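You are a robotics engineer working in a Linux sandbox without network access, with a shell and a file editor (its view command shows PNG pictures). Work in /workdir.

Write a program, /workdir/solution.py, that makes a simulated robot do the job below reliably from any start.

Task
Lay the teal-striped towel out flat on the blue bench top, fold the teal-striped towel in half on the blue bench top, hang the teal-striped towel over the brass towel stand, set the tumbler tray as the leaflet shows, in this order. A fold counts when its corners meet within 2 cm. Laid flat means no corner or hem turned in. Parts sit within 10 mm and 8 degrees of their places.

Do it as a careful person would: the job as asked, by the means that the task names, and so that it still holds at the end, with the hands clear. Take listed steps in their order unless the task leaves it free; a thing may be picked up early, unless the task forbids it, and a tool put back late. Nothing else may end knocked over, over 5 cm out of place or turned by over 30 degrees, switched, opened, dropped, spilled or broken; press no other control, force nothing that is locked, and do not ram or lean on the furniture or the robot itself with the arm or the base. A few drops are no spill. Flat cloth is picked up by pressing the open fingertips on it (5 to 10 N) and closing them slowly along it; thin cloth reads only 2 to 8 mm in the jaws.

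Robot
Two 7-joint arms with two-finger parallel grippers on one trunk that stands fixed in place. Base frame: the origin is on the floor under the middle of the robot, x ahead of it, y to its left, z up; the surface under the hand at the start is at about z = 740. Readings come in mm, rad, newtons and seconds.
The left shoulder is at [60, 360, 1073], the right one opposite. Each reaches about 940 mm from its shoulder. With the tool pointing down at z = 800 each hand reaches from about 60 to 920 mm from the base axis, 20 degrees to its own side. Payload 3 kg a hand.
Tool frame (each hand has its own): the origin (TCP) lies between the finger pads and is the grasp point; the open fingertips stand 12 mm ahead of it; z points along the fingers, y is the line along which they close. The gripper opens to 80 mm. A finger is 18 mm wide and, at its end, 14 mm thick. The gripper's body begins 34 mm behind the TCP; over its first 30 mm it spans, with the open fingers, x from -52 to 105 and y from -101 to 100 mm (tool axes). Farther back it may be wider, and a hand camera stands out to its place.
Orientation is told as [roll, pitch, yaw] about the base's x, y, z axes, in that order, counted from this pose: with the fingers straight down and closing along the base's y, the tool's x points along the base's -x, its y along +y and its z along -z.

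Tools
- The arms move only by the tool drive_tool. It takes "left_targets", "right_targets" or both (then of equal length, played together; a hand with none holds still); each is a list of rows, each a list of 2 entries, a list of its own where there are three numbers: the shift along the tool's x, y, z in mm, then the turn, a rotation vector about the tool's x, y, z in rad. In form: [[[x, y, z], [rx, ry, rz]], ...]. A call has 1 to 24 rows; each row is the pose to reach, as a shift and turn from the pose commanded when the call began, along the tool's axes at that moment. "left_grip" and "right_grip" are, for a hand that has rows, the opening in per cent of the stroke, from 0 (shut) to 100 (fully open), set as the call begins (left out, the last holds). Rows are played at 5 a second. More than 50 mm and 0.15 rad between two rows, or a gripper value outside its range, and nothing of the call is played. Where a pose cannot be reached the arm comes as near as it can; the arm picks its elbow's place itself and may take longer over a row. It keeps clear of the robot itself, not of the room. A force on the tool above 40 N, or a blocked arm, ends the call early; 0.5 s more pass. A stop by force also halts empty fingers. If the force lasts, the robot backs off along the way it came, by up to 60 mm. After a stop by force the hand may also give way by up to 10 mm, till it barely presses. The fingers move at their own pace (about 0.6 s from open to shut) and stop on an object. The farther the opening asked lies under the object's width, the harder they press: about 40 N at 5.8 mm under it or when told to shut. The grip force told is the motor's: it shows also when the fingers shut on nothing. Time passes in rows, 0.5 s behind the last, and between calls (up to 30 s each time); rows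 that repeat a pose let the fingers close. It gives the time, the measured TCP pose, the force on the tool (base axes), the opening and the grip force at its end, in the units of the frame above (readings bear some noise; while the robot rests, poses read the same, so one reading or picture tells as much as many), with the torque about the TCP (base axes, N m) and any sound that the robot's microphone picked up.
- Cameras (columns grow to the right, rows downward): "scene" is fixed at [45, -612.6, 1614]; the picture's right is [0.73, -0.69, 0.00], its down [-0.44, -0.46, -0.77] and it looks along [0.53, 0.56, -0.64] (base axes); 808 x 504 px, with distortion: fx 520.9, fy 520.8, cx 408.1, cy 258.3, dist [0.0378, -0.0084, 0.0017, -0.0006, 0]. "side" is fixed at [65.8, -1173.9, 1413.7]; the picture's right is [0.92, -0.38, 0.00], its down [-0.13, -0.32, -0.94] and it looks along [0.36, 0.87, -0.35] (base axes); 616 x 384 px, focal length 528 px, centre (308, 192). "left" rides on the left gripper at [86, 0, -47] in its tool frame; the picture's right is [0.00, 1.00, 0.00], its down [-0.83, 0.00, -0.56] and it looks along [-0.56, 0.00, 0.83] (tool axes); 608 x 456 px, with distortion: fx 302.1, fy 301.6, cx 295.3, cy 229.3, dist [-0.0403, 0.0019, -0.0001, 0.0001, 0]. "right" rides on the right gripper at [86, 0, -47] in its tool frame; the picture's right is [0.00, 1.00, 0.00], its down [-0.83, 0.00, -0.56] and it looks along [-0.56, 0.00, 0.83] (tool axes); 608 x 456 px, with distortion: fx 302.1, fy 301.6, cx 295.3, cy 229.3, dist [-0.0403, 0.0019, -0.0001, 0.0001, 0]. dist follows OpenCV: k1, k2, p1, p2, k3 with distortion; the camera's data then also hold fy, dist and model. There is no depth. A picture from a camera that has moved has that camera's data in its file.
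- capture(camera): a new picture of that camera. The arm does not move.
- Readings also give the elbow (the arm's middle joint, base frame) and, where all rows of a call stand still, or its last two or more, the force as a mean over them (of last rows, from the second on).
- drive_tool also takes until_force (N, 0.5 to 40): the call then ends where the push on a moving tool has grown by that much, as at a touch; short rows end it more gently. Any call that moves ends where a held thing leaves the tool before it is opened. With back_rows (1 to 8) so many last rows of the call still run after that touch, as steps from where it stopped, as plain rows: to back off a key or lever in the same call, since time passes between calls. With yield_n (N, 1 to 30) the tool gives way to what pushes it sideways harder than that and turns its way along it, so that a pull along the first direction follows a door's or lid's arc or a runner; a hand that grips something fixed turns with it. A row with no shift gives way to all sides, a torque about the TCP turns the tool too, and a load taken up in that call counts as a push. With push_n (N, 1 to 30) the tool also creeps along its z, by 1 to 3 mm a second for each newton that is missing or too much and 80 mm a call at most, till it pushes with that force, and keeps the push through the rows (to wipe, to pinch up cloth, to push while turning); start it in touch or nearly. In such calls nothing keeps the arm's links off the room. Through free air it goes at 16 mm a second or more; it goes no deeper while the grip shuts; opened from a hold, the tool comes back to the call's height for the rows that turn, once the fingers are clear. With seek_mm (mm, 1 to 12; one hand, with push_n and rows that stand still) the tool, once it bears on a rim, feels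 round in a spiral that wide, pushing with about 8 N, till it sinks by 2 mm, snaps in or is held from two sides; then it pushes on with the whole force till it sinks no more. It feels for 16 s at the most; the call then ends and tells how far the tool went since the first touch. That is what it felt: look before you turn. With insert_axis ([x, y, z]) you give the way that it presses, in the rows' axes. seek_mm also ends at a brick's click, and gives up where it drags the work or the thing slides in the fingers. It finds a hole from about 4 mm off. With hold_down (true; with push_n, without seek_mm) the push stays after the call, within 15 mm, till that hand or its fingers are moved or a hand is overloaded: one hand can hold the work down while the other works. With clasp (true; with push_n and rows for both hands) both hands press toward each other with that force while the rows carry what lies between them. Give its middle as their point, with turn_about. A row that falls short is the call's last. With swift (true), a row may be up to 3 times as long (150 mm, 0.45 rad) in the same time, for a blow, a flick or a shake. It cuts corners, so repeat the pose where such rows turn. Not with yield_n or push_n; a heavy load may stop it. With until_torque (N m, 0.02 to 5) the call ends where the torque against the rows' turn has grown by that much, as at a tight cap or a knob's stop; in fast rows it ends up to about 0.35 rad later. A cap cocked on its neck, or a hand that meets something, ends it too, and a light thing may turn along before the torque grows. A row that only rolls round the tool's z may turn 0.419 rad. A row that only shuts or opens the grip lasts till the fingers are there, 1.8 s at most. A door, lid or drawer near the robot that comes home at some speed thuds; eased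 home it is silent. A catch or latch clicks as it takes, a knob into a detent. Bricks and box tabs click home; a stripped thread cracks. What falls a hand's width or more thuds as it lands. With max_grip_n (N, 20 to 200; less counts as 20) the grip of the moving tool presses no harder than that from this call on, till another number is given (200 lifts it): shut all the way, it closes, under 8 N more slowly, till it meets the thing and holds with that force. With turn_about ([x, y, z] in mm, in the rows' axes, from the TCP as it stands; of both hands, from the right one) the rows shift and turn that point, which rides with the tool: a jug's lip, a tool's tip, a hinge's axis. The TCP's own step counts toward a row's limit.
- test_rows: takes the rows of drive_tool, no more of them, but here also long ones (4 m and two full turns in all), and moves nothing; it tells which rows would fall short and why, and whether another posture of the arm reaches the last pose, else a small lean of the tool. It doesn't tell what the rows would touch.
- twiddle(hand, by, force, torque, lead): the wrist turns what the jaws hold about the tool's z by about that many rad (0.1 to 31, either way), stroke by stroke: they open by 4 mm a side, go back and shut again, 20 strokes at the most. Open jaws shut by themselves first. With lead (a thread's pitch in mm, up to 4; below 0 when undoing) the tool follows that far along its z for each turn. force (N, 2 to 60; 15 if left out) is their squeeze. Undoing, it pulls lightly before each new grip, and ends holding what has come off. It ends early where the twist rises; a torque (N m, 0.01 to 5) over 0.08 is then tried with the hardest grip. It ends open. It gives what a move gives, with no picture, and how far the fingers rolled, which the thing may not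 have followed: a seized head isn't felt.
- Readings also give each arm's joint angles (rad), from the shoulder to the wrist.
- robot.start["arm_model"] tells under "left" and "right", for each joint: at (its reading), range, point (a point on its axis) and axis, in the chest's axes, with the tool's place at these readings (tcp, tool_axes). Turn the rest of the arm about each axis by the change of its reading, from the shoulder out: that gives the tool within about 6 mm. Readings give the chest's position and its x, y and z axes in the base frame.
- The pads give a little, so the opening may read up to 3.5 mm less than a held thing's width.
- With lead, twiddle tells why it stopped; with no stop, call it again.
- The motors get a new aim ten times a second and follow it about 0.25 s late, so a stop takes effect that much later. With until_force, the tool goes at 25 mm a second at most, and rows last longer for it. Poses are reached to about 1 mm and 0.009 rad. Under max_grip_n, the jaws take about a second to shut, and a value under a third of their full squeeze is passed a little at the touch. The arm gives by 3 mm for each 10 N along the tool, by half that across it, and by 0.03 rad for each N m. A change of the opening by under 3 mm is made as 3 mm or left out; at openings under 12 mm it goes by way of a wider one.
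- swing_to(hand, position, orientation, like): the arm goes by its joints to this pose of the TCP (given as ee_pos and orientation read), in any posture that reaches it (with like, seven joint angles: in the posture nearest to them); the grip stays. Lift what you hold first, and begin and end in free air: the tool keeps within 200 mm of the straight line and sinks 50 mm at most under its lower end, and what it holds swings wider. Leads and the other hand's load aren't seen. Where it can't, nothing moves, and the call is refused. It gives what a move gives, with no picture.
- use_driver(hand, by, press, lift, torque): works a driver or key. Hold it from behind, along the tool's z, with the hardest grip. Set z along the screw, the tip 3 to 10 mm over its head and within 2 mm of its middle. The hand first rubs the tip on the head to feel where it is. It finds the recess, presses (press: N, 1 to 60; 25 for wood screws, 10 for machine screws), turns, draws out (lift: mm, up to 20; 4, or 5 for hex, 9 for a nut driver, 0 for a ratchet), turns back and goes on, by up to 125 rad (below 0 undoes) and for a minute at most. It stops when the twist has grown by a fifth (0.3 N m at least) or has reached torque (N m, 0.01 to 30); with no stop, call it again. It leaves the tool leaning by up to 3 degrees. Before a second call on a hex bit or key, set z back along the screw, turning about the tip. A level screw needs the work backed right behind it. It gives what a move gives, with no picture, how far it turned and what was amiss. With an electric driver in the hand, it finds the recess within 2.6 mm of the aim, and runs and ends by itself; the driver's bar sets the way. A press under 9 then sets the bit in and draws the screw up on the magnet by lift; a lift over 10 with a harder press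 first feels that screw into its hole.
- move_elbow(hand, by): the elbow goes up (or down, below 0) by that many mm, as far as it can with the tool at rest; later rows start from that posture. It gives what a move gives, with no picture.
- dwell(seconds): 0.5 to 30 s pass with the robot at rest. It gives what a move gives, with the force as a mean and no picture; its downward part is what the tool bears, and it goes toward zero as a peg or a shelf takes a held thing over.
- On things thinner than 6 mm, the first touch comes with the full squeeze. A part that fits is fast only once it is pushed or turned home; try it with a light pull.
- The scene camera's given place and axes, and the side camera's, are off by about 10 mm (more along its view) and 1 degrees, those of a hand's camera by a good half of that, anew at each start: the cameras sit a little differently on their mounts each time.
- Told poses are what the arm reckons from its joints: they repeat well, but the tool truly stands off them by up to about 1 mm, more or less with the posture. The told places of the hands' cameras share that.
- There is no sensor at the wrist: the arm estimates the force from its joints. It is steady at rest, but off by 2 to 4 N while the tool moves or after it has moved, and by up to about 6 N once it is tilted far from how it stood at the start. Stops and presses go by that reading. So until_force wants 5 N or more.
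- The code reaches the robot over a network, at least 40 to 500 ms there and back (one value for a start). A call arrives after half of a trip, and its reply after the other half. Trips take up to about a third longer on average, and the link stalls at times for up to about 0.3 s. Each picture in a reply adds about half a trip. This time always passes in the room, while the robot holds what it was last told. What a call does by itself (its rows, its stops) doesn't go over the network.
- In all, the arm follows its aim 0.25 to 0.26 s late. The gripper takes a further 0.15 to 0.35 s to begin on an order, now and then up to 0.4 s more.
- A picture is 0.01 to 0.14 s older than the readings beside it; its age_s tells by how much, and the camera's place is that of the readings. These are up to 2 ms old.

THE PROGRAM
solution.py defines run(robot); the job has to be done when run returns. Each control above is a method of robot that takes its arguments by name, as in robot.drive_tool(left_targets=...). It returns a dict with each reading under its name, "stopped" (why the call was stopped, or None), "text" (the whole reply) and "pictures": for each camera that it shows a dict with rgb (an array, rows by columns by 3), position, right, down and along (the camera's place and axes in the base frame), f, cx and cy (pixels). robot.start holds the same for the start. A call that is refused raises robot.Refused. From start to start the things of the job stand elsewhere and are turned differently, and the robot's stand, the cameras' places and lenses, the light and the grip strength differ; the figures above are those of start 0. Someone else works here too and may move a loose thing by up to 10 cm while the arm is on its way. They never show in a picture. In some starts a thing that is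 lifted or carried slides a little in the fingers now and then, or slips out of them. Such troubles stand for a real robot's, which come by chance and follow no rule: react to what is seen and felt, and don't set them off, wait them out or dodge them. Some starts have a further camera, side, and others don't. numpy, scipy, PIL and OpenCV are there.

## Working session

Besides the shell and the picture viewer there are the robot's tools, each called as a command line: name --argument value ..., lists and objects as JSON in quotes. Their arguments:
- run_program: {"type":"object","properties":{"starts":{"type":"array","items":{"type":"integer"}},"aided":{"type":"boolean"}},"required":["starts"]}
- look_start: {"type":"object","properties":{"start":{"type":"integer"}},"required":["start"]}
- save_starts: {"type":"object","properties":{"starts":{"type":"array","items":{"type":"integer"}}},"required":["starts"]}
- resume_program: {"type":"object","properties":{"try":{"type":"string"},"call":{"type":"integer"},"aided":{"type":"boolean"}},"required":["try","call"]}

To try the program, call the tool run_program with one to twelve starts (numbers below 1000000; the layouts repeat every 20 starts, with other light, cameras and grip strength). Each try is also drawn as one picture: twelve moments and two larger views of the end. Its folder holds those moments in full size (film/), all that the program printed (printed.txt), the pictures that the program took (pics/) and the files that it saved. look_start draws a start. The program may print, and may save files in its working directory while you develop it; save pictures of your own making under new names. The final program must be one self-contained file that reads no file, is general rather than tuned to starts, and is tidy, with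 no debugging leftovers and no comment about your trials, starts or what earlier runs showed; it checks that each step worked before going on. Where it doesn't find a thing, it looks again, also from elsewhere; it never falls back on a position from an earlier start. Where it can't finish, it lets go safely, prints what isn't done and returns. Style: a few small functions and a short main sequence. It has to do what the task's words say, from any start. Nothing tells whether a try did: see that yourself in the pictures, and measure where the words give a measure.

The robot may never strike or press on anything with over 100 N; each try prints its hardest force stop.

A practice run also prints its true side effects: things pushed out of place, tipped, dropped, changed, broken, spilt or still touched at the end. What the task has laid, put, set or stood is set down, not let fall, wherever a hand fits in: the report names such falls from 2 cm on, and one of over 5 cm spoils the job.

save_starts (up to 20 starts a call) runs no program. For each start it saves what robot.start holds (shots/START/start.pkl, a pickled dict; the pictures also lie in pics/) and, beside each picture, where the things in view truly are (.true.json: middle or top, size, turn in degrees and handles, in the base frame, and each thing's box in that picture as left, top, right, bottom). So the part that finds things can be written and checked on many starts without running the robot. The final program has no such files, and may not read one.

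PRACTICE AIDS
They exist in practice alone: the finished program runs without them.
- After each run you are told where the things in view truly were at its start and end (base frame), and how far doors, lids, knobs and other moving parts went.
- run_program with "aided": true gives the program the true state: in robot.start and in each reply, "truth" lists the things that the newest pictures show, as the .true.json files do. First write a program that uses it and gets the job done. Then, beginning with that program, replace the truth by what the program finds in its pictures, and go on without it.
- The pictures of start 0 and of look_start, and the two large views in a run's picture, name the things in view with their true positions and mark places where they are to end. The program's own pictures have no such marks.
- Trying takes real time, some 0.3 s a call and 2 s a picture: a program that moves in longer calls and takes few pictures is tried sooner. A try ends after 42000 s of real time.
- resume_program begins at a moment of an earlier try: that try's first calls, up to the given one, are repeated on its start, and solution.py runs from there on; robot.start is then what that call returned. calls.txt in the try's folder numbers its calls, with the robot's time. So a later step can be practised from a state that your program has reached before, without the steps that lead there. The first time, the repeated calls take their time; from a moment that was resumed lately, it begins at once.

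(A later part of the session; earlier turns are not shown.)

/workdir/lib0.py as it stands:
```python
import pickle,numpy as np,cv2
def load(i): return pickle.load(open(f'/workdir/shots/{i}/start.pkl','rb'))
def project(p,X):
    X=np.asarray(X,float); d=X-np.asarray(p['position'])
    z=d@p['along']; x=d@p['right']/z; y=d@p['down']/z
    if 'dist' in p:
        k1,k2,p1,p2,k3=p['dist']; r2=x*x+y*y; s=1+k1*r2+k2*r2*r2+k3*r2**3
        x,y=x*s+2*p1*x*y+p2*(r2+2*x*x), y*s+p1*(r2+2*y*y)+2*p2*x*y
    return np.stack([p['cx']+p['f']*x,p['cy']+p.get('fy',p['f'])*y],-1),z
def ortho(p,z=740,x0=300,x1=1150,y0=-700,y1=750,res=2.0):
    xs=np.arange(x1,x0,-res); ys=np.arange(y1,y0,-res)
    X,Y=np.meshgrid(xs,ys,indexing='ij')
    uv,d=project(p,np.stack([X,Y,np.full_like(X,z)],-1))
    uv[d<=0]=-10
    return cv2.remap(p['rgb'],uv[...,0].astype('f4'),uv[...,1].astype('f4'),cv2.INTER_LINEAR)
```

View /workdir/tmp/o.png

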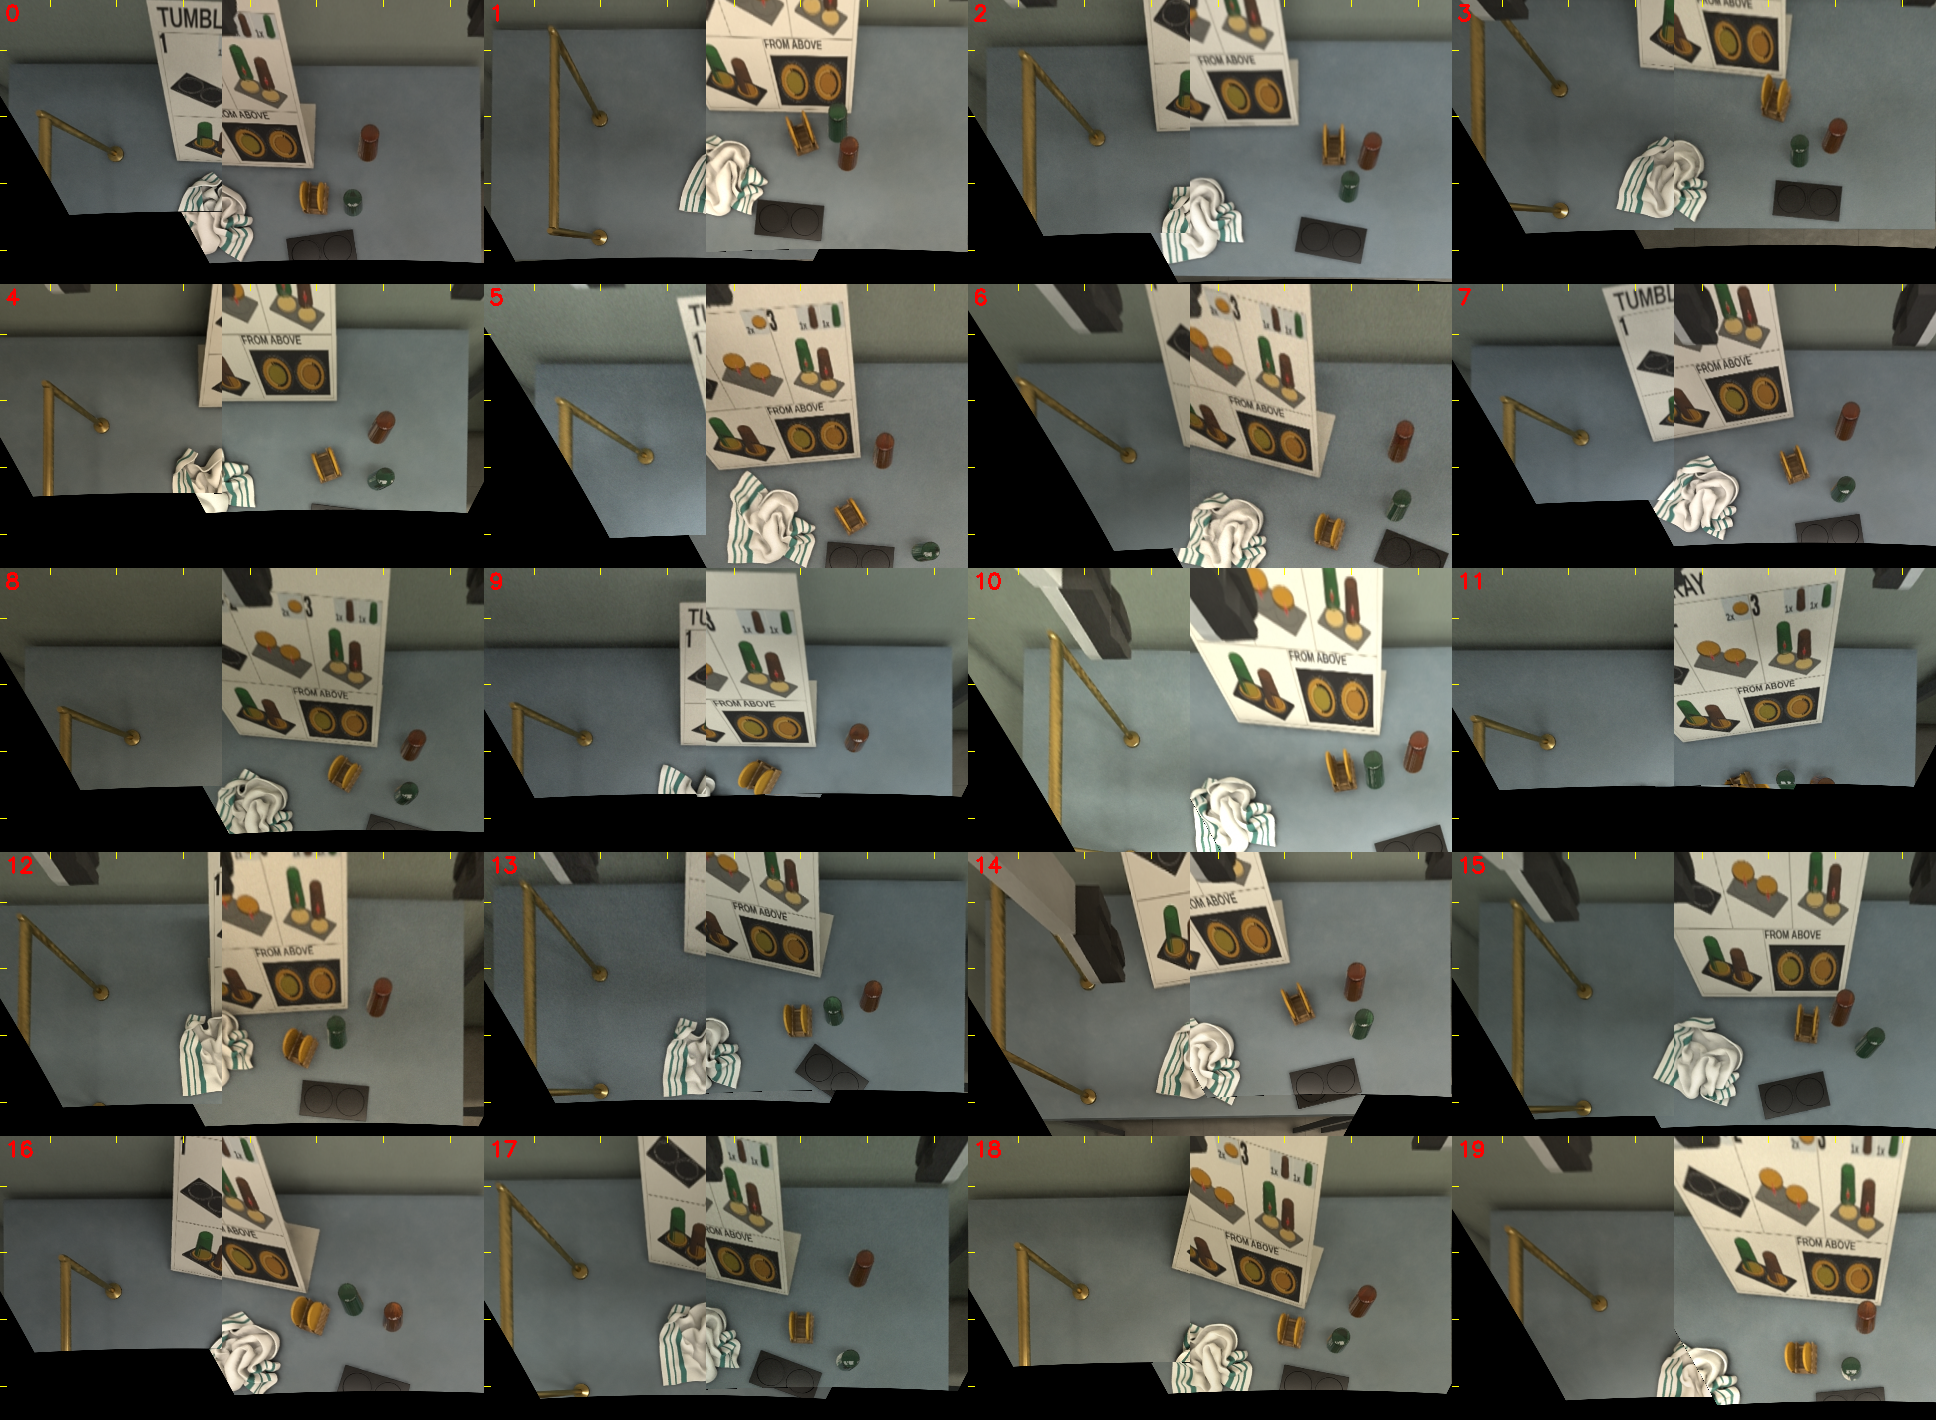

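```bash
cd /workdir; python3 -c "
from lib0 import *
a=load(0)['pictures']['left']['rgb'][::-1,::-1][120:360,230:608]
b=load(11)['pictures']['right']['rgb'][::-1,::-1]
cv2.imwrite('tmp/a.png',cv2.resize(np.ascontiguousarray(a),None,fx=4,fy=4,interpolation=cv2.INTER_CUBIC)[...,::-1])
"; cat shots/3/pics/000_scene.json; ls shots/*/pics/*true* 
```

```text
{"position": [-64.2, -1043.2, 2133.8], "right": [0.7811, -0.6244, 0.0], "down": [-0.4572, -0.5719, -0.6811], "along": [0.4253, 0.532, -0.7322], "f": 683.7, "cx": 408.1, "cy": 258.3, "fy": 683.5, "dist": [0.0378, -0.0084, 0.0017, -0.0006, 0], "model": "radial", "age_s": 0.094}shots/3/pics/000_left.true.json
shots/3/pics/000_right.true.json
shots/3/pics/000_scene.true.json
shots/3/pics/000_side.true.json
```

View /workdir/tmp/a.png

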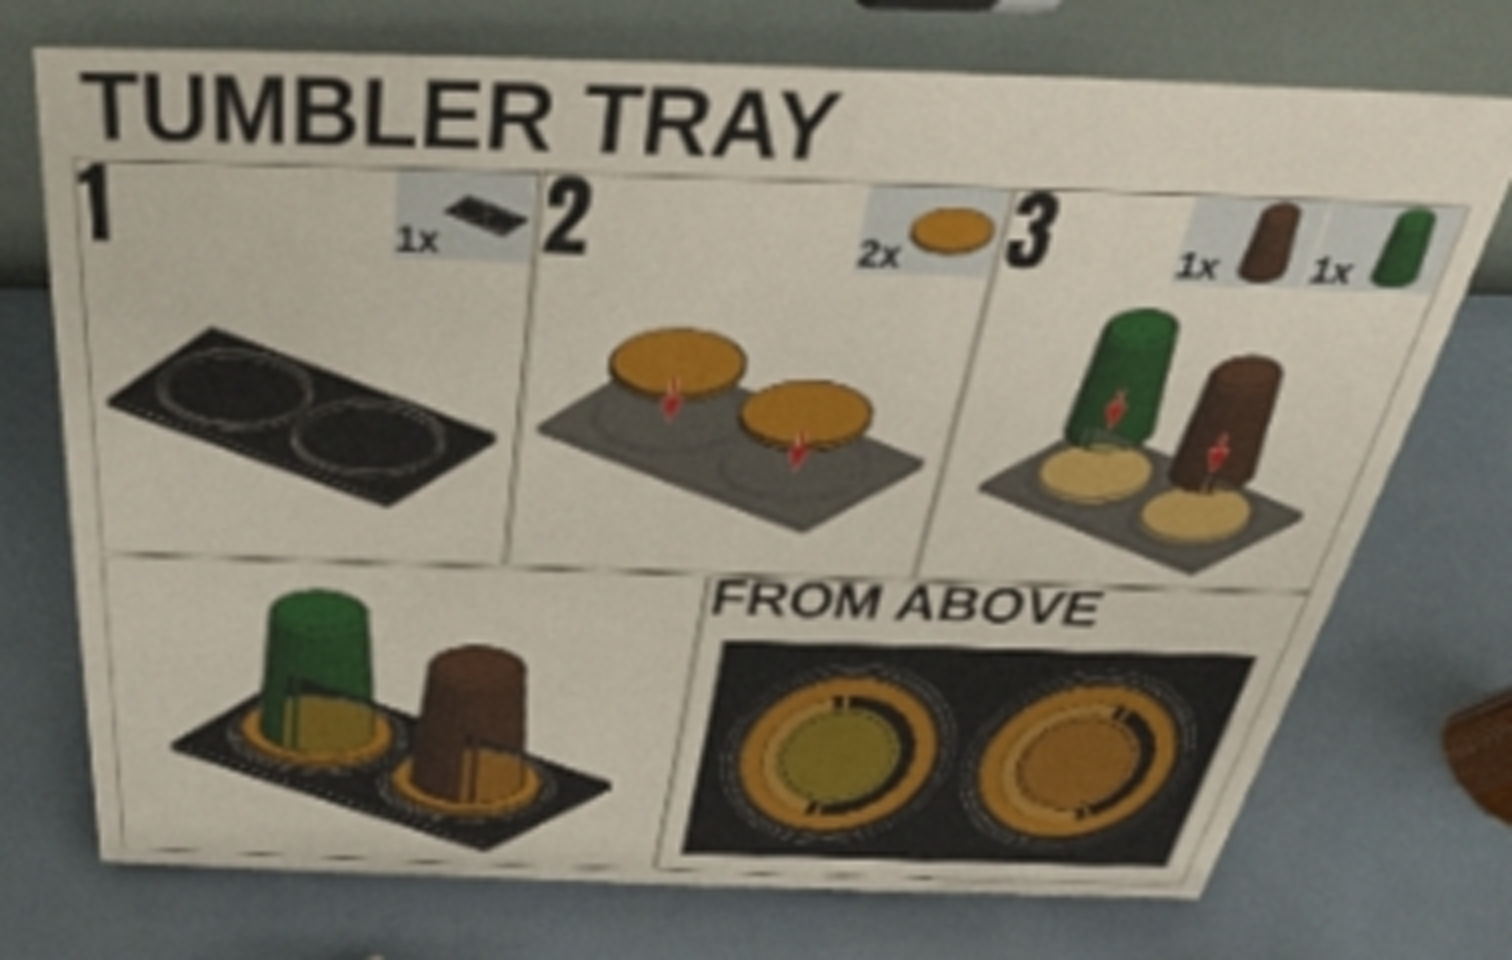

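look_start --start 3

```text
time_s: 0.0
left_ee_pos: [579.7, 116.6, 1170.2]
left_orientation: [0.002, 0.002, 0.0]
left_contact_force: [0.0, 0.0, 0.0]
left_torque: [0.0, 0.0, 0.0]
left_width: 80.2
left_gripper_force: 0.0
left_joint angles: [0.365, 0.035, 0.075, 1.77, -0.003, 1.339, 0.442]
left_elbow: [144.9, 321.0, 1385.9]
right_ee_pos: [535.7, -275.3, 1211.0]
right_orientation: [0.004, 0.0, -0.002]
right_contact_force: [0.0, 0.0, 0.0]
right_torque: [0.0, 0.0, 0.0]
right_width: 80.2
right_gripper_force: 0.0
right_joint angles: [0.089, -0.248, 0.077, 1.983, 0.023, 1.407, 0.161]
right_elbow: [62.1, -353.8, 1399.8]
chest position: [0.1, -0.0, 1073.0]
chest axes: [[1.0, 0.0, 0.0], [0.0, 1.0, 0.0], [0.0, 0.0, 1.0]]
pictures: runs/003_start3/pics/000_scene.png, runs/003_start3/pics/000_right.png, runs/003_start3/pics/000_left.png, runs/003_start3/pics/000_side.png
```

View /workdir/runs/003_start3/pics/000_right.png

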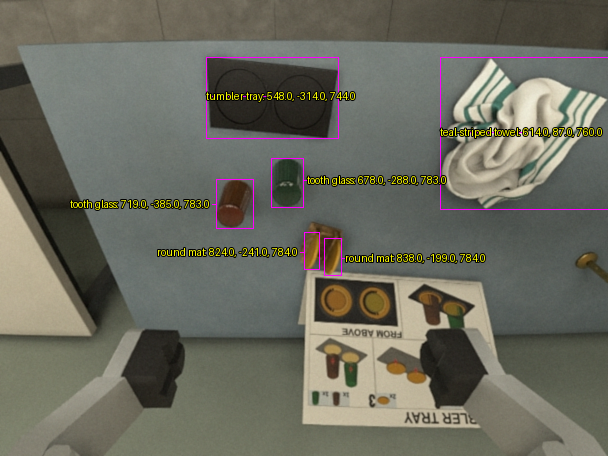

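View /workdir/runs/003_start3/pics/000_side.png

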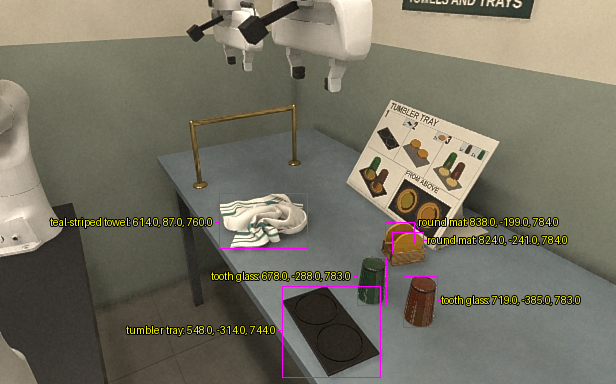

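```bash
cd /workdir; cat > base.py <<'E'
import numpy as np, cv2, pickle
from scipy.spatial.transform import Rotation as Rot
DOWN=np.diag([-1.,1.,-1.])
def tool(yaw=0,pitch=0,roll=0):
    """tool axes; yaw about base z last"""
    return Rot.from_euler('xyz',[roll,pitch,yaw],degrees=True).as_matrix()@DOWN
class Bot:
    def __init__(s,robot):
        s.r=robot; s.last=dict(robot.start); s.n=0
    def upd(s,rep):
        s.last.update({k:v for k,v in rep.items()}); return rep
    def pos(s,h): return np.array(s.last[h+'_ee_pos'],float)
    def rot(s,h): return Rot.from_euler('xyz',s.last[h+'_orientation']).as_matrix()@DOWN
    def force(s,h): return np.array(s.last[h+'_contact_force'],float)
    def width(s,h): return s.last[h+'_width']
    def path(s,paths,step=45,turn=0.14,grips={},hold=0,**kw):
        """paths: hand -> list of (pos,R) (equal lengths)"""
        hs=list(paths); cur={h:(s.pos(h),s.rot(h)) for h in hs}; rows={h:[] for h in hs}
        for i in range(len(paths[hs[0]])):
            n=1; seg={}
            for h in hs:
                p,R=paths[h][i]; p=cur[h][0] if p is None else np.array(p,float); R=cur[h][1] if R is None else R
                rv=Rot.from_matrix(cur[h][1].T@R).as_rotvec(); seg[h]=(p,R,rv)
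                n=max(n,int(np.ceil(np.linalg.norm(p-cur[h][0])/step)),int(np.ceil(np.linalg.norm(rv)/turn)))
            for h in hs:
                p,R,rv=seg[h]
                for k in range(1,n+1): rows[h].append((cur[h][0]+(p-cur[h][0])*k/n,cur[h][1]@Rot.from_rotvec(rv*k/n).as_matrix()))
                cur[h]=(p,R)
        for h in hs: rows[h]+=[rows[h][-1]]*hold
        N=len(rows[hs[0]]); ref={h:(s.pos(h),s.rot(h)) for h in hs}
        for a in range(0,N,24):
            args=dict(kw)
            for h in hs:
                p0,R0=ref[h]
                args[h+'_targets']=[[(R0.T@(p-p0)).tolist(),Rot.from_matrix(R0.T@R).as_rotvec().tolist()] for p,R in rows[h][a:a+24]]
                ref[h]=rows[h][a:a+24][-1]
                if h in grips and a==0: args[h+'_grip']=float(np.clip(grips[h]/80*100,0,100))
            rep=s.upd(s.r.drive_tool(**args))
            if rep['stopped']: print('stopped',rep['stopped']); break
        return rep
    def move(s,h,p=None,R=None,grip=None,**kw):
        return s.path({h:[(p,R)]},grips={} if grip is None else {h:grip},**kw)
    def grip(s,h,w,**kw): return s.move(h,grip=w,**kw)
    def snap(s,c,name=None):
        rep=s.upd(s.r.capture(camera=c)); p=rep['pictures'][c]
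        if name: pickle.dump({'pic':p,'truth':rep.get('truth'),'state':{k:v for k,v in s.last.items() if k not in('pictures',)}},open(name+'.pkl','wb'))
        return p
CAM=np.array([86.,0,-47.])
def look_pose(target,dist,yaw=0,tilt=0):
    """hand pose whose camera looks at target from dist, tilt deg off vertical (34 = tool straight down)"""
    R=tool(yaw,34-tilt)
    al=R@np.array([-0.56,0,0.83]); al/=np.linalg.norm(al)
    return np.array(target)-al*dist-R@CAM,R
E
cat > t1.py <<'E'
def run(robot):
    b=Bot(robot)
    print(robot.start.keys()); print(robot.start.get('truth'))
    rep=b.path({'left':[look_pose([614,150,740],480,0,10)],'right':[look_pose([680,-300,740],480,0,10)]})
    print(rep['text']); print(rep.keys(), rep['pictures'].keys())
    b.snap('left','a'); b.snap('right','b'); print(b.last['text'])
    b.move('right',*look_pose([548,-314,740],230,0,15)); b.snap('right','c')
    b.move('right',[650,-260,1050]);
    b.move('right',*look_pose([831,-220,780],220,0,34)); b.snap('right','d')
    b.move('right',*look_pose([831,-220,780],220,60,45)); b.snap('right','e')
    b.move('left',*look_pose([614,87,740],300,0,10)); b.snap('left','f')
    print(b.last['text'])
E
cat base.py t1.py > solution.py
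```

```text
(no output)
```

run_program --starts '[3]' --aided true

```text
start 3: the program ran to its end; ended at 15 s after 12 calls; force stops 0; side effects: none; picture: runs/004_start3/film.png
truly, at the start (base frame, mm): teal-striped towel middle [614.0, 87.0, 760.0], its own corners [[484.0, 23.0, 743.0], [598.0, 62.0, 743.0], [721.0, 75.0, 762.0], [536.0, 245.0, 744.0]], 33% lying open; blue bench top top [815.0, 20.0, 740.0], turned -90.0 degrees; tumbler tray middle [548.0, -314.0, 744.0], turned 85.0 degrees; round mat middle [838.0, -199.0, 784.0], turned -18.0 degrees; tooth glass middle [678.0, -288.0, 783.0], turned -87.0 degrees; round mat middle [824.0, -241.0, 784.0], turned -18.0 degrees; tooth glass middle [719.0, -385.0, 783.0], turned -122.0 degrees
truly, at the end (base frame, mm): teal-striped towel middle [614.0, 87.0, 760.0], its own corners [[484.0, 23.0, 743.0], [598.0, 62.0, 743.0], [721.0, 75.0, 762.0], [536.0, 245.0, 744.0]], 33% lying open; blue bench top top [815.0, 20.0, 740.0], turned -90.0 degrees; tumbler tray middle [548.0, -314.0, 744.0], turned 85.0 degrees; round mat middle [838.0, -199.0, 784.0], turned -18.0 degrees; tooth glass middle [678.0, -288.0, 783.0], turned -87.0 degrees; round mat middle [824.0, -241.0, 784.0], turned -18.0 degrees; tooth glass middle [719.0, -385.0, 783.0], turned -122.0 degrees; coaster rack middle [833.0, -220.0, 757.0], turned -108.0 degrees; tray leaflet middle [1027.0, -46.0, 873.0], turned -96.0 degrees
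ures', 'arm_model'])
[{'name': 'teal-striped towel', 'centre': [614.0, 87.0, 760.0], 'corners': [[731.0, 123.0, 745.0], [536.0, 245.0, 744.0], [484.0, 23.0, 743.0], [686.0, 7.0, 764.0]], 'top_z': 800.0, 'own_corners': [[484.0, 23.0, 743.0], [598.0, 62.0, 743.0], [721.0, 75.0, 762.0], [536.0, 245.0, 744.0]], 'lies_open': 0.33}, {'name': 'blue bench top', 'top': [815.0, 20.0, 740.0], 'size': [1420.0, 680.0], 'yaw': -90.0}, {'name': 'tumbler tray', 'centre': [548.0, -314.0, 744.0], 'size': [200.0, 106.0, 9.0], 'yaw': 85.0, 'tilt': 0, 'foot_top_z': [740.0, 749.0]}, {'name': 'round mat', 'centre': [838.0, -199.0, 784.0], 'size': [76.0, 76.0, 6.0], 'yaw': -18.0, 'tilt': 90, 'foot_top_z': [744.0, 824.0]}, {'name': 'tooth glass', 'centre': [678.0, -288.0, 783.0], 'size': [59.0, 58.0, 85.0], 'yaw': -87.0, 'tilt': 180, 'foot_top_z': [740.0, 825.0]}, {'name': 'round mat', 'centre': [824.0, -241.0, 784.0], 'size': [76.0, 76.0, 6.0], 'yaw': -18.0, 'tilt': 90, 'foot_top_z': [744.0, 824.0]}, {'name': 'tooth glass', 'centre': [719.0, -385.0, 783.0], 'size': [59.0, 58.0, 85.0], 'yaw': -122.0, 'tilt': 180, 'foot_top_z': [740.0, 825.0]}]
time_s: 1.6
left_ee_pos: [590.2, 150.3, 1134.5]
left_orientation: [-0.002, 0.416, -0.004]
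left_contact_force: [0.8, 1.9, 3.0]
left_torque: [-0.23, -0.06, 0.24]
left_width: 80.2
left_gripper_force: 0.0
left_joint angles: [0.291, 0.309, 0.042, 1.452, 0.122, 1.775, 0.332]
left_elbow: [226.2, 307.0, 1348.9]
right_ee_pos: [656.6, -299.8, 1134.3]
right_orientation: [-0.002, 0.42, 0.001]
right_contact_force: [0.3, -1.1, 0.8]
right_torque: [0.13, -0.2, -0.01]
right_width: 80.2
right_gripper_force: 0.0
right_joint angles: [0.056, 0.452, 0.044, 1.234, 0.019, 1.876, 0.098]
right_elbow: [271.9, -344.0, 1321.1]
left joints allow a turn about the tool's z of: [4.014, -1.745]
right joints allow a turn about the tool's z of: [2.094, -3.84]
chest position: [0.6, -0.0, 1073.0]
chest axes: [[1.0, 0.0001, -0.0004], [-0.0001, 1.0, 0.0], [0.0004, 0.0, 1.0]]
dict_keys(['stopped', 'text', 'time_s', 'left_ee_pos', 'left_orientation', 'left_contact_force', 'left_torque', 'left_width', 'left_gripper_force', 'left_joint angles', 'left_elbow', 'right_ee_pos', 'right_orientation', 'right_contact_force', 'right_torque', 'right_width', 'right_gripper_force', 'right_joint angles', 'right_elbow', "left joints allow a turn about the tool's z of", "right joints allow a turn about the tool's z of", 'chest position', 'chest axes', 'truth', 'pictures']) dict_keys([])
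taken
taken
```

```bash
cd /workdir; ls -R runs/004_start3 | head -60; cat runs/004_start3/calls.txt | cut -c1-200; ls
```

```text
runs/004_start3:
a.pkl
b.pkl
c.pkl
calls.txt
d.pkl
e.pkl
f.pkl
film
film.png
pics
printed.txt
solution.py

runs/004_start3/film:
00_0s.png
01_0s.png
02_7s.png
03_7s.png
04_7s.png
05_7s.png
06_12s.png
07_12s.png
08_12s.png
09_12s.png
10_15s.png
11_15s.png

runs/004_start3/pics:
000_left.json
000_left.png
000_right.json
000_right.png
000_scene.json
000_scene.png
000_side.json
000_side.png
002_left.json
002_left.png
003_right.json
003_right.png
005_right.json
005_right.png
009_right.json
009_right.png
011_right.json
011_right.png
014_left.json
014_left.png
1 1.6 s drive_tool
2 1.9 s capture
3 2.4 s capture
4 4.5 s drive_tool
5 4.8 s capture
6 6.8 s drive_tool
7 8.8 s drive_tool
8 9.1 s capture
9 11.7 s drive_tool
10 12.0 s capture
11 13.9 s drive_tool
12 14.2 s capture
base.py
lib0.py
montage.py
pics
runs
shots
solution.py
start0
t1.py
tmp
```

View /workdir/runs/004_start3/film.png

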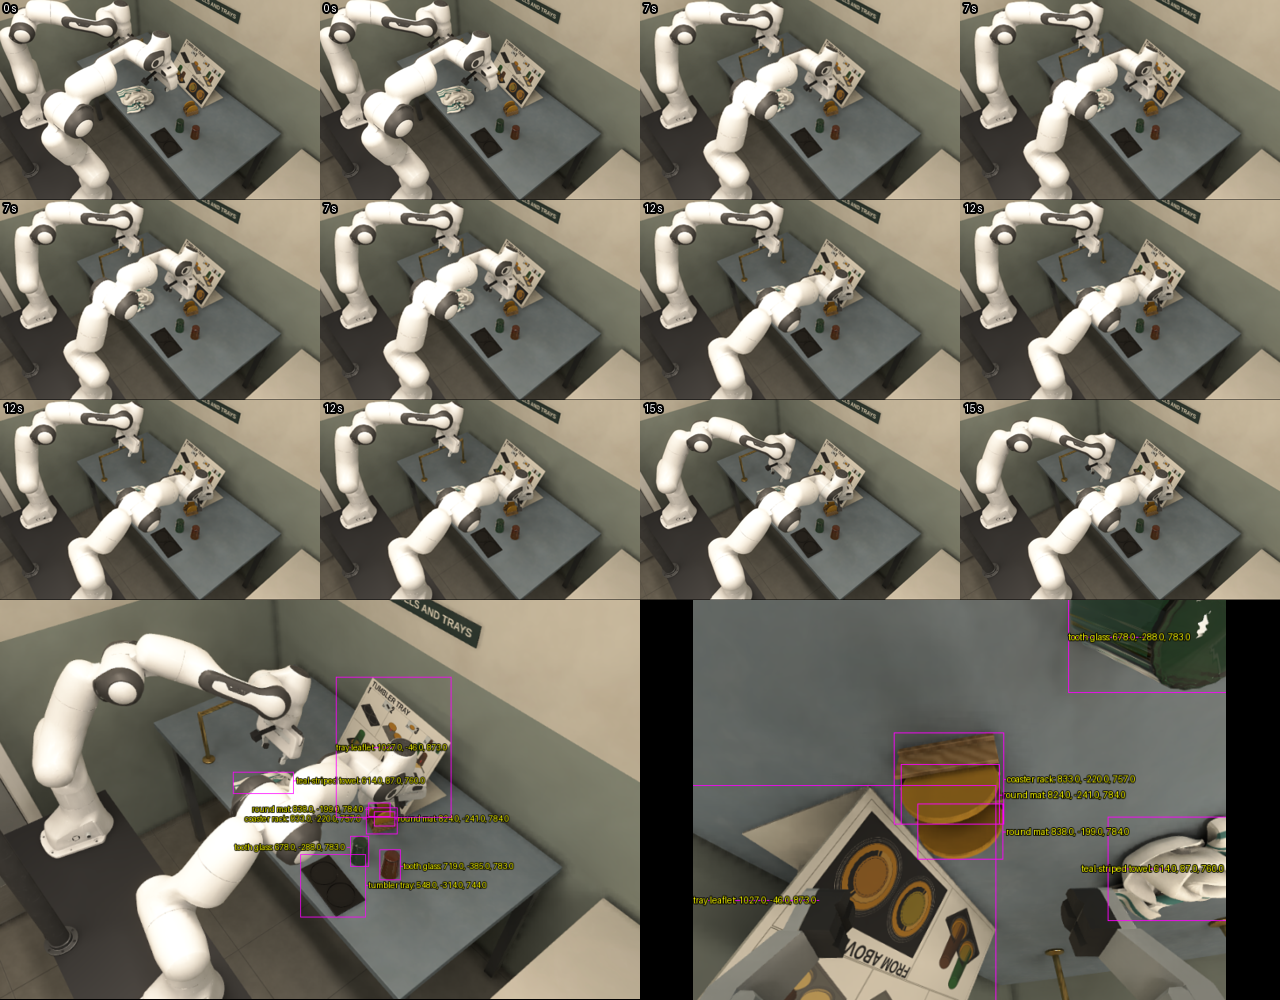

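```bash
cd /workdir; cat > sheet.py <<'E'
import sys,cv2,numpy as np,glob
# sheet.py out cols scale files...
out,cols,sc=sys.argv[1],int(sys.argv[2]),float(sys.argv[3]); ims=[]
for f in sys.argv[4:]:
    im=cv2.imread(f)
    if '_left' in f or '_right' in f: im=np.ascontiguousarray(im[::-1,::-1])
    im=cv2.resize(im,(int(608*sc),int(456*sc)),interpolation=cv2.INTER_AREA if sc<1 else cv2.INTER_CUBIC)
    cv2.putText(im,f.split('/')[-1][:-4],(4,14),0,0.5,(0,0,255),1); ims.append(im)
while len(ims)%cols: ims.append(ims[0]*0)
cv2.imwrite(out,np.vstack([np.hstack(ims[i:i+cols]) for i in range(0,len(ims),cols)]))
E
python3 sheet.py tmp/a.png 3 1 runs/004_start3/pics/0{02,03,05,09,11,14}*.png
```

```text
(no output)
```

View /workdir/tmp/a.png

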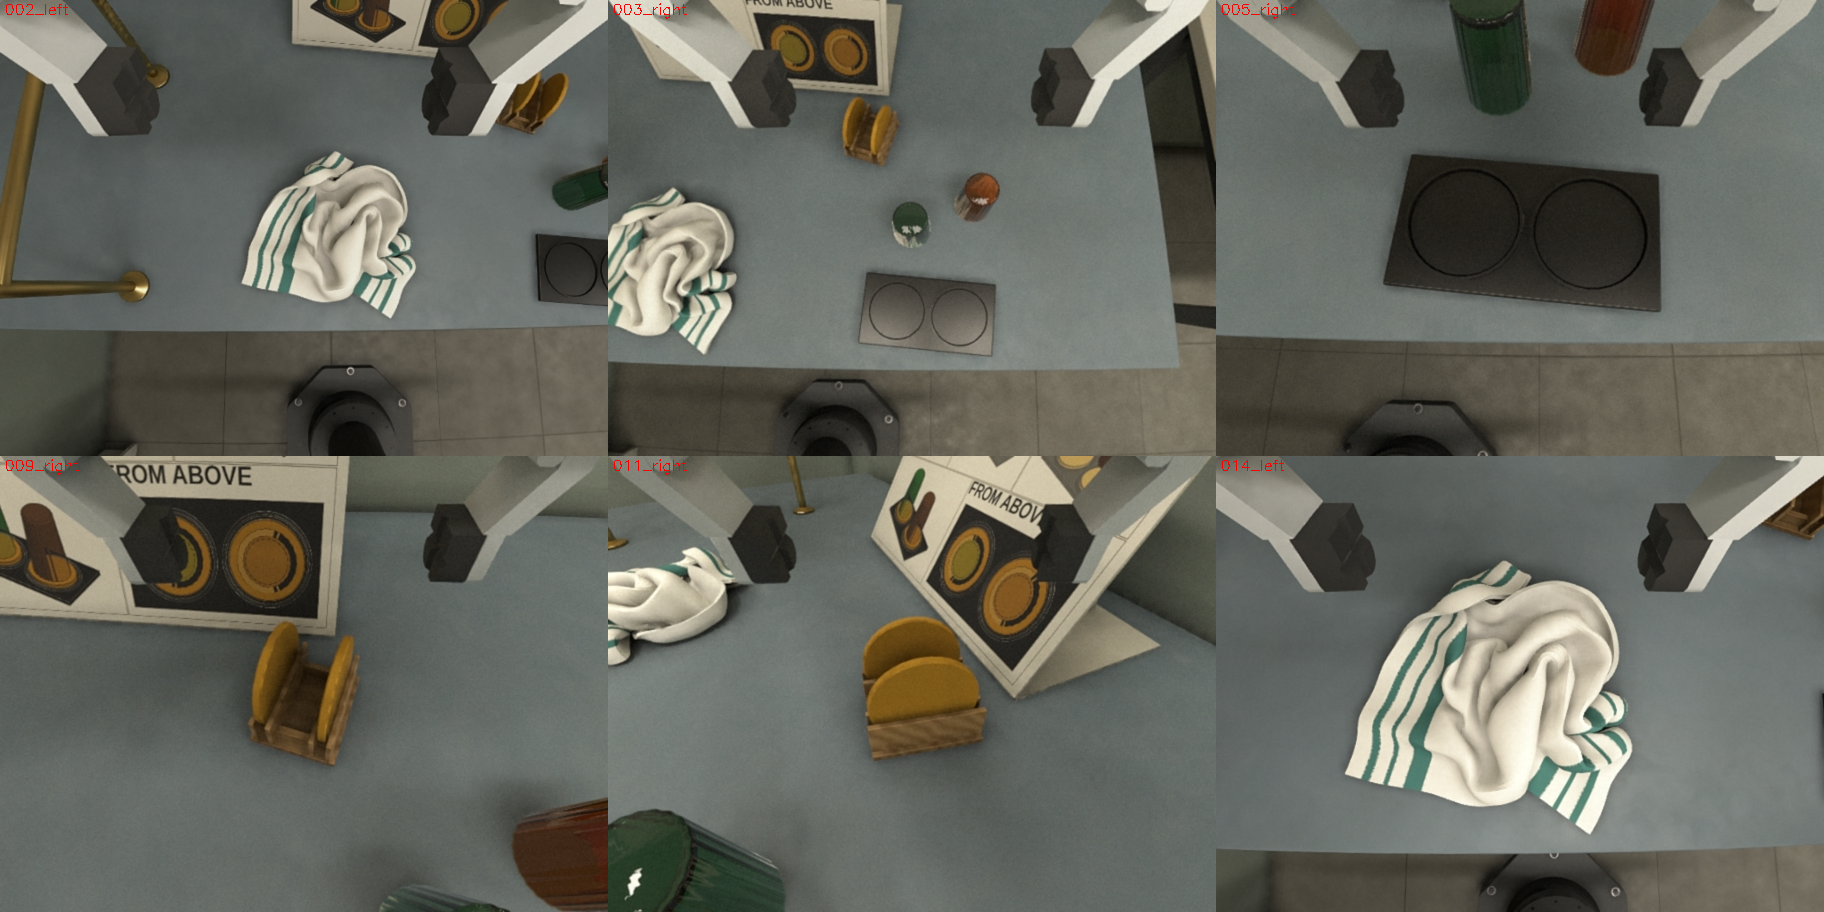

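```bash
cd /workdir; cat > t1.py <<'E'
def run(robot):
    b=Bot(robot)
    print(robot.start.get('truth'))
    rep=b.path({'left':[look_pose([520,130,740],560,0,5)],'right':[look_pose([570,-300,740],560,0,5)]})
    b.snap('left','a'); b.snap('right','b')
E
cat base.py t1.py > solution.py
```

```text
(no output)
```

run_program --starts '[0,1,2,4,5,6,7,8,9,10]' --aided true

```text
start 0: the program ran to its end; ended at 2 s after 3 calls; force stops 0; side effects: none; picture: runs/005_start0/film.png
truly, at the start (base frame, mm): 
truly, at the end (base frame, mm): 
[]

start 1: the program ran to its end; ended at 2 s after 3 calls; force stops 0; side effects: none; picture: runs/005_start1/film.png
truly, at the start (base frame, mm): 
truly, at the end (base frame, mm): 
[]

start 2: the program ran to its end; ended at 2 s after 3 calls; force stops 0; side effects: none; picture: runs/005_start2/film.png
truly, at the start (base frame, mm): 
truly, at the end (base frame, mm): 
[]

start 4: the program ran to its end; ended at 3 s after 3 calls; force stops 0; side effects: none; picture: runs/005_start4/film.png
truly, at the start (base frame, mm): 
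truly, at the end (base frame, mm): 
[]

start 5: the program ran to its end; ended at 3 s after 3 calls; force stops 0; side effects: none; picture: runs/005_start5/film.png
truly, at the start (base frame, mm): 
truly, at the end (base frame, mm): 
[]

start 6: the program ran to its end; ended at 2 s after 3 calls; force stops 0; side effects: none; picture: runs/005_start6/film.png
truly, at the start (base frame, mm): 
truly, at the end (base frame, mm): 
[]

start 7: the program ran to its end; ended at 2 s after 3 calls; force stops 0; side effects: none; picture: runs/005_start7/film.png
truly, at the start (base frame, mm): 
truly, at the end (base frame, mm): 
[]

start 8: the program ran to its end; ended at 2 s after 3 calls; force stops 0; side effects: none; picture: runs/005_start8/film.png
truly, at the start (base frame, mm): 
truly, at the end (base frame, mm): 
[]

start 9: the program ran to its end; ended at 2 s after 3 calls; force stops 0; side effects: none; picture: runs/005_start9/film.png
truly, at the start (base frame, mm): 
truly, at the end (base frame, mm): 
[]

start 10: the program ran to its end; ended at 4 s after 3 calls; force stops 0; side effects: none; picture: runs/005_start10/film.png
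truly, at the start (base frame, mm): 
truly, at the end (base frame, mm): 
[]
```

run_program --starts '[11,12,13,14,15,16,17,18,19,23]' --aided true

```text
start 11: the program ran to its end; ended at 2 s after 3 calls; force stops 0; side effects: none; picture: runs/006_start11/film.png
truly, at the start (base frame, mm): 
truly, at the end (base frame, mm): 
[]

start 12: the program ran to its end; ended at 2 s after 3 calls; force stops 0; side effects: none; picture: runs/006_start12/film.png
truly, at the start (base frame, mm): 
truly, at the end (base frame, mm): 
[]

start 13: the program ran to its end; ended at 3 s after 3 calls; force stops 0; side effects: none; picture: runs/006_start13/film.png
truly, at the start (base frame, mm): 
truly, at the end (base frame, mm): 
[]

start 14: the program ran to its end; ended at 2 s after 3 calls; force stops 0; side effects: none; picture: runs/006_start14/film.png
truly, at the start (base frame, mm): 
truly, at the end (base frame, mm): 
[]

start 15: the program ran to its end; ended at 3 s after 3 calls; force stops 0; side effects: none; picture: runs/006_start15/film.png
truly, at the start (base frame, mm): 
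truly, at the end (base frame, mm): 
[]

start 16: the program ran to its end; ended at 2 s after 3 calls; force stops 0; side effects: none; picture: runs/006_start16/film.png
truly, at the start (base frame, mm): 
truly, at the end (base frame, mm): 
[]

start 17: the program ran to its end; ended at 3 s after 3 calls; force stops 0; side effects: none; picture: runs/006_start17/film.png
truly, at the start (base frame, mm): 
truly, at the end (base frame, mm): 
[]

start 18: the program ran to its end; ended at 3 s after 3 calls; force stops 0; side effects: none; picture: runs/006_start18/film.png
truly, at the start (base frame, mm): 
truly, at the end (base frame, mm): 
[]

start 19: the program ran to its end; ended at 3 s after 3 calls; force stops 0; side effects: none; picture: runs/006_start19/film.png
truly, at the start (base frame, mm): 
truly, at the end (base frame, mm): 
[]

start 23: the program ran to its end; ended at 4 s after 3 calls; force stops 0; side effects: none; picture: runs/006_start23/film.png
truly, at the start (base frame, mm): teal-striped towel middle [614.0, 87.0, 760.0], its own corners [[484.0, 23.0, 743.0], [598.0, 62.0, 743.0], [721.0, 75.0, 762.0], [536.0, 245.0, 744.0]], 33% lying open; blue bench top top [815.0, 20.0, 740.0], turned -90.0 degrees; tumbler tray middle [548.0, -314.0, 744.0], turned 85.0 degrees; round mat middle [838.0, -199.0, 784.0], turned -18.0 degrees; tooth glass middle [678.0, -289.0, 783.0], turned -87.0 degrees; round mat middle [824.0, -241.0, 784.0], turned -18.0 degrees; tooth glass middle [719.0, -385.0, 783.0], turned -122.0 degrees
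truly, at the end (base frame, mm): teal-striped towel middle [614.0, 87.0, 760.0], its own corners [[484.0, 23.0, 743.0], [598.0, 62.0, 743.0], [721.0, 75.0, 762.0], [536.0, 245.0, 744.0]], 33% lying open; blue bench top top [815.0, 20.0, 740.0], turned -90.0 degrees; tumbler tray middle [548.0, -314.0, 744.0], turned 85.0 degrees; round mat middle [838.0, -199.0, 784.0], turned -18.0 degrees; tooth glass middle [678.0, -289.0, 783.0], turned -87.0 degrees; round mat middle [824.0, -241.0, 784.0], turned -18.0 degrees; tooth glass middle [719.0, -385.0, 783.0], turned -122.0 degrees
[{'name': 'teal-striped towel', 'centre': [614.0, 87.0, 760.0], 'corners': [[731.0, 123.0, 745.0], [536.0, 245.0, 744.0], [484.0, 23.0, 743.0], [686.0, 7.0, 764.0]], 'top_z': 800.0, 'own_corners': [[484.0, 23.0, 743.0], [598.0, 62.0, 743.0], [721.0, 75.0, 762.0], [536.0, 245.0, 744.0]], 'lies_open': 0.33}, {'name': 'blue bench top', 'top': [815.0, 20.0, 740.0], 'size': [1420.0, 680.0], 'yaw': -90.0}, {'name': 'tumbler tray', 'centre': [548.0, -314.0, 744.0], 'size': [200.0, 106.0, 9.0], 'yaw': 85.0, 'tilt': 0, 'foot_top_z': [740.0, 749.0]}, {'name': 'round mat', 'centre': [838.0, -199.0, 784.0], 'size': [76.0, 76.0, 6.0], 'yaw': -18.0, 'tilt': 90, 'foot_top_z': [744.0, 824.0]}, {'name': 'tooth glass', 'centre': [678.0, -289.0, 783.0], 'size': [59.0, 58.0, 85.0], 'yaw': -87.0, 'tilt': 180, 'foot_top_z': [740.0, 825.0]}, {'name': 'round mat', 'centre': [824.0, -241.0, 784.0], 'size': [76.0, 76.0, 6.0], 'yaw': -18.0, 'tilt': 90, 'foot_top_z': [744.0, 824.0]}, {'name': 'tooth glass', 'centre': [719.0, -385.0, 783.0], 'size': [59.0, 58.0, 85.0], 'yaw': -122.0, 'tilt': 180, 'foot_top_z': [740.0, 825.0]}]
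```

```bash
cd /workdir; python3 -c "
from lib0 import *
import glob
ims=[]
for i in list(range(3))+[23]+list(range(4,20)):
    d=glob.glob(f'runs/00[56]_start{i}')[0]
    p=pickle.load(open(d+'/a.pkl','rb'))['pic']
    o=ortho(p,750,200,950,-300,450,2)
    m=(o.min(-1)>130).astype('u1'); m[:60]=0
    n,l,st,c=cv2.connectedComponentsWithStats(m)
    k=min([k for k in range(1,n) if st[k,4]>2000],key=lambda k:abs(c[k,1]-220)+abs(c[k,0]-190))
    x,y=950-2*c[k,1],450-2*c[k,0]
    im=ortho(p,750,x-190,x+190,y-190,y+190,1)[:380,:380].copy()
    cv2.putText(im,f'{i} {x:.0f} {y:.0f}',(5,20),0,0.7,(255,0,0),2); ims.append(im)
cv2.imwrite('tmp/o.png',np.vstack([np.hstack(ims[k*5:k*5+5]) for k in range(4)])[...,::-1])
"
```

```text
(no output)
```

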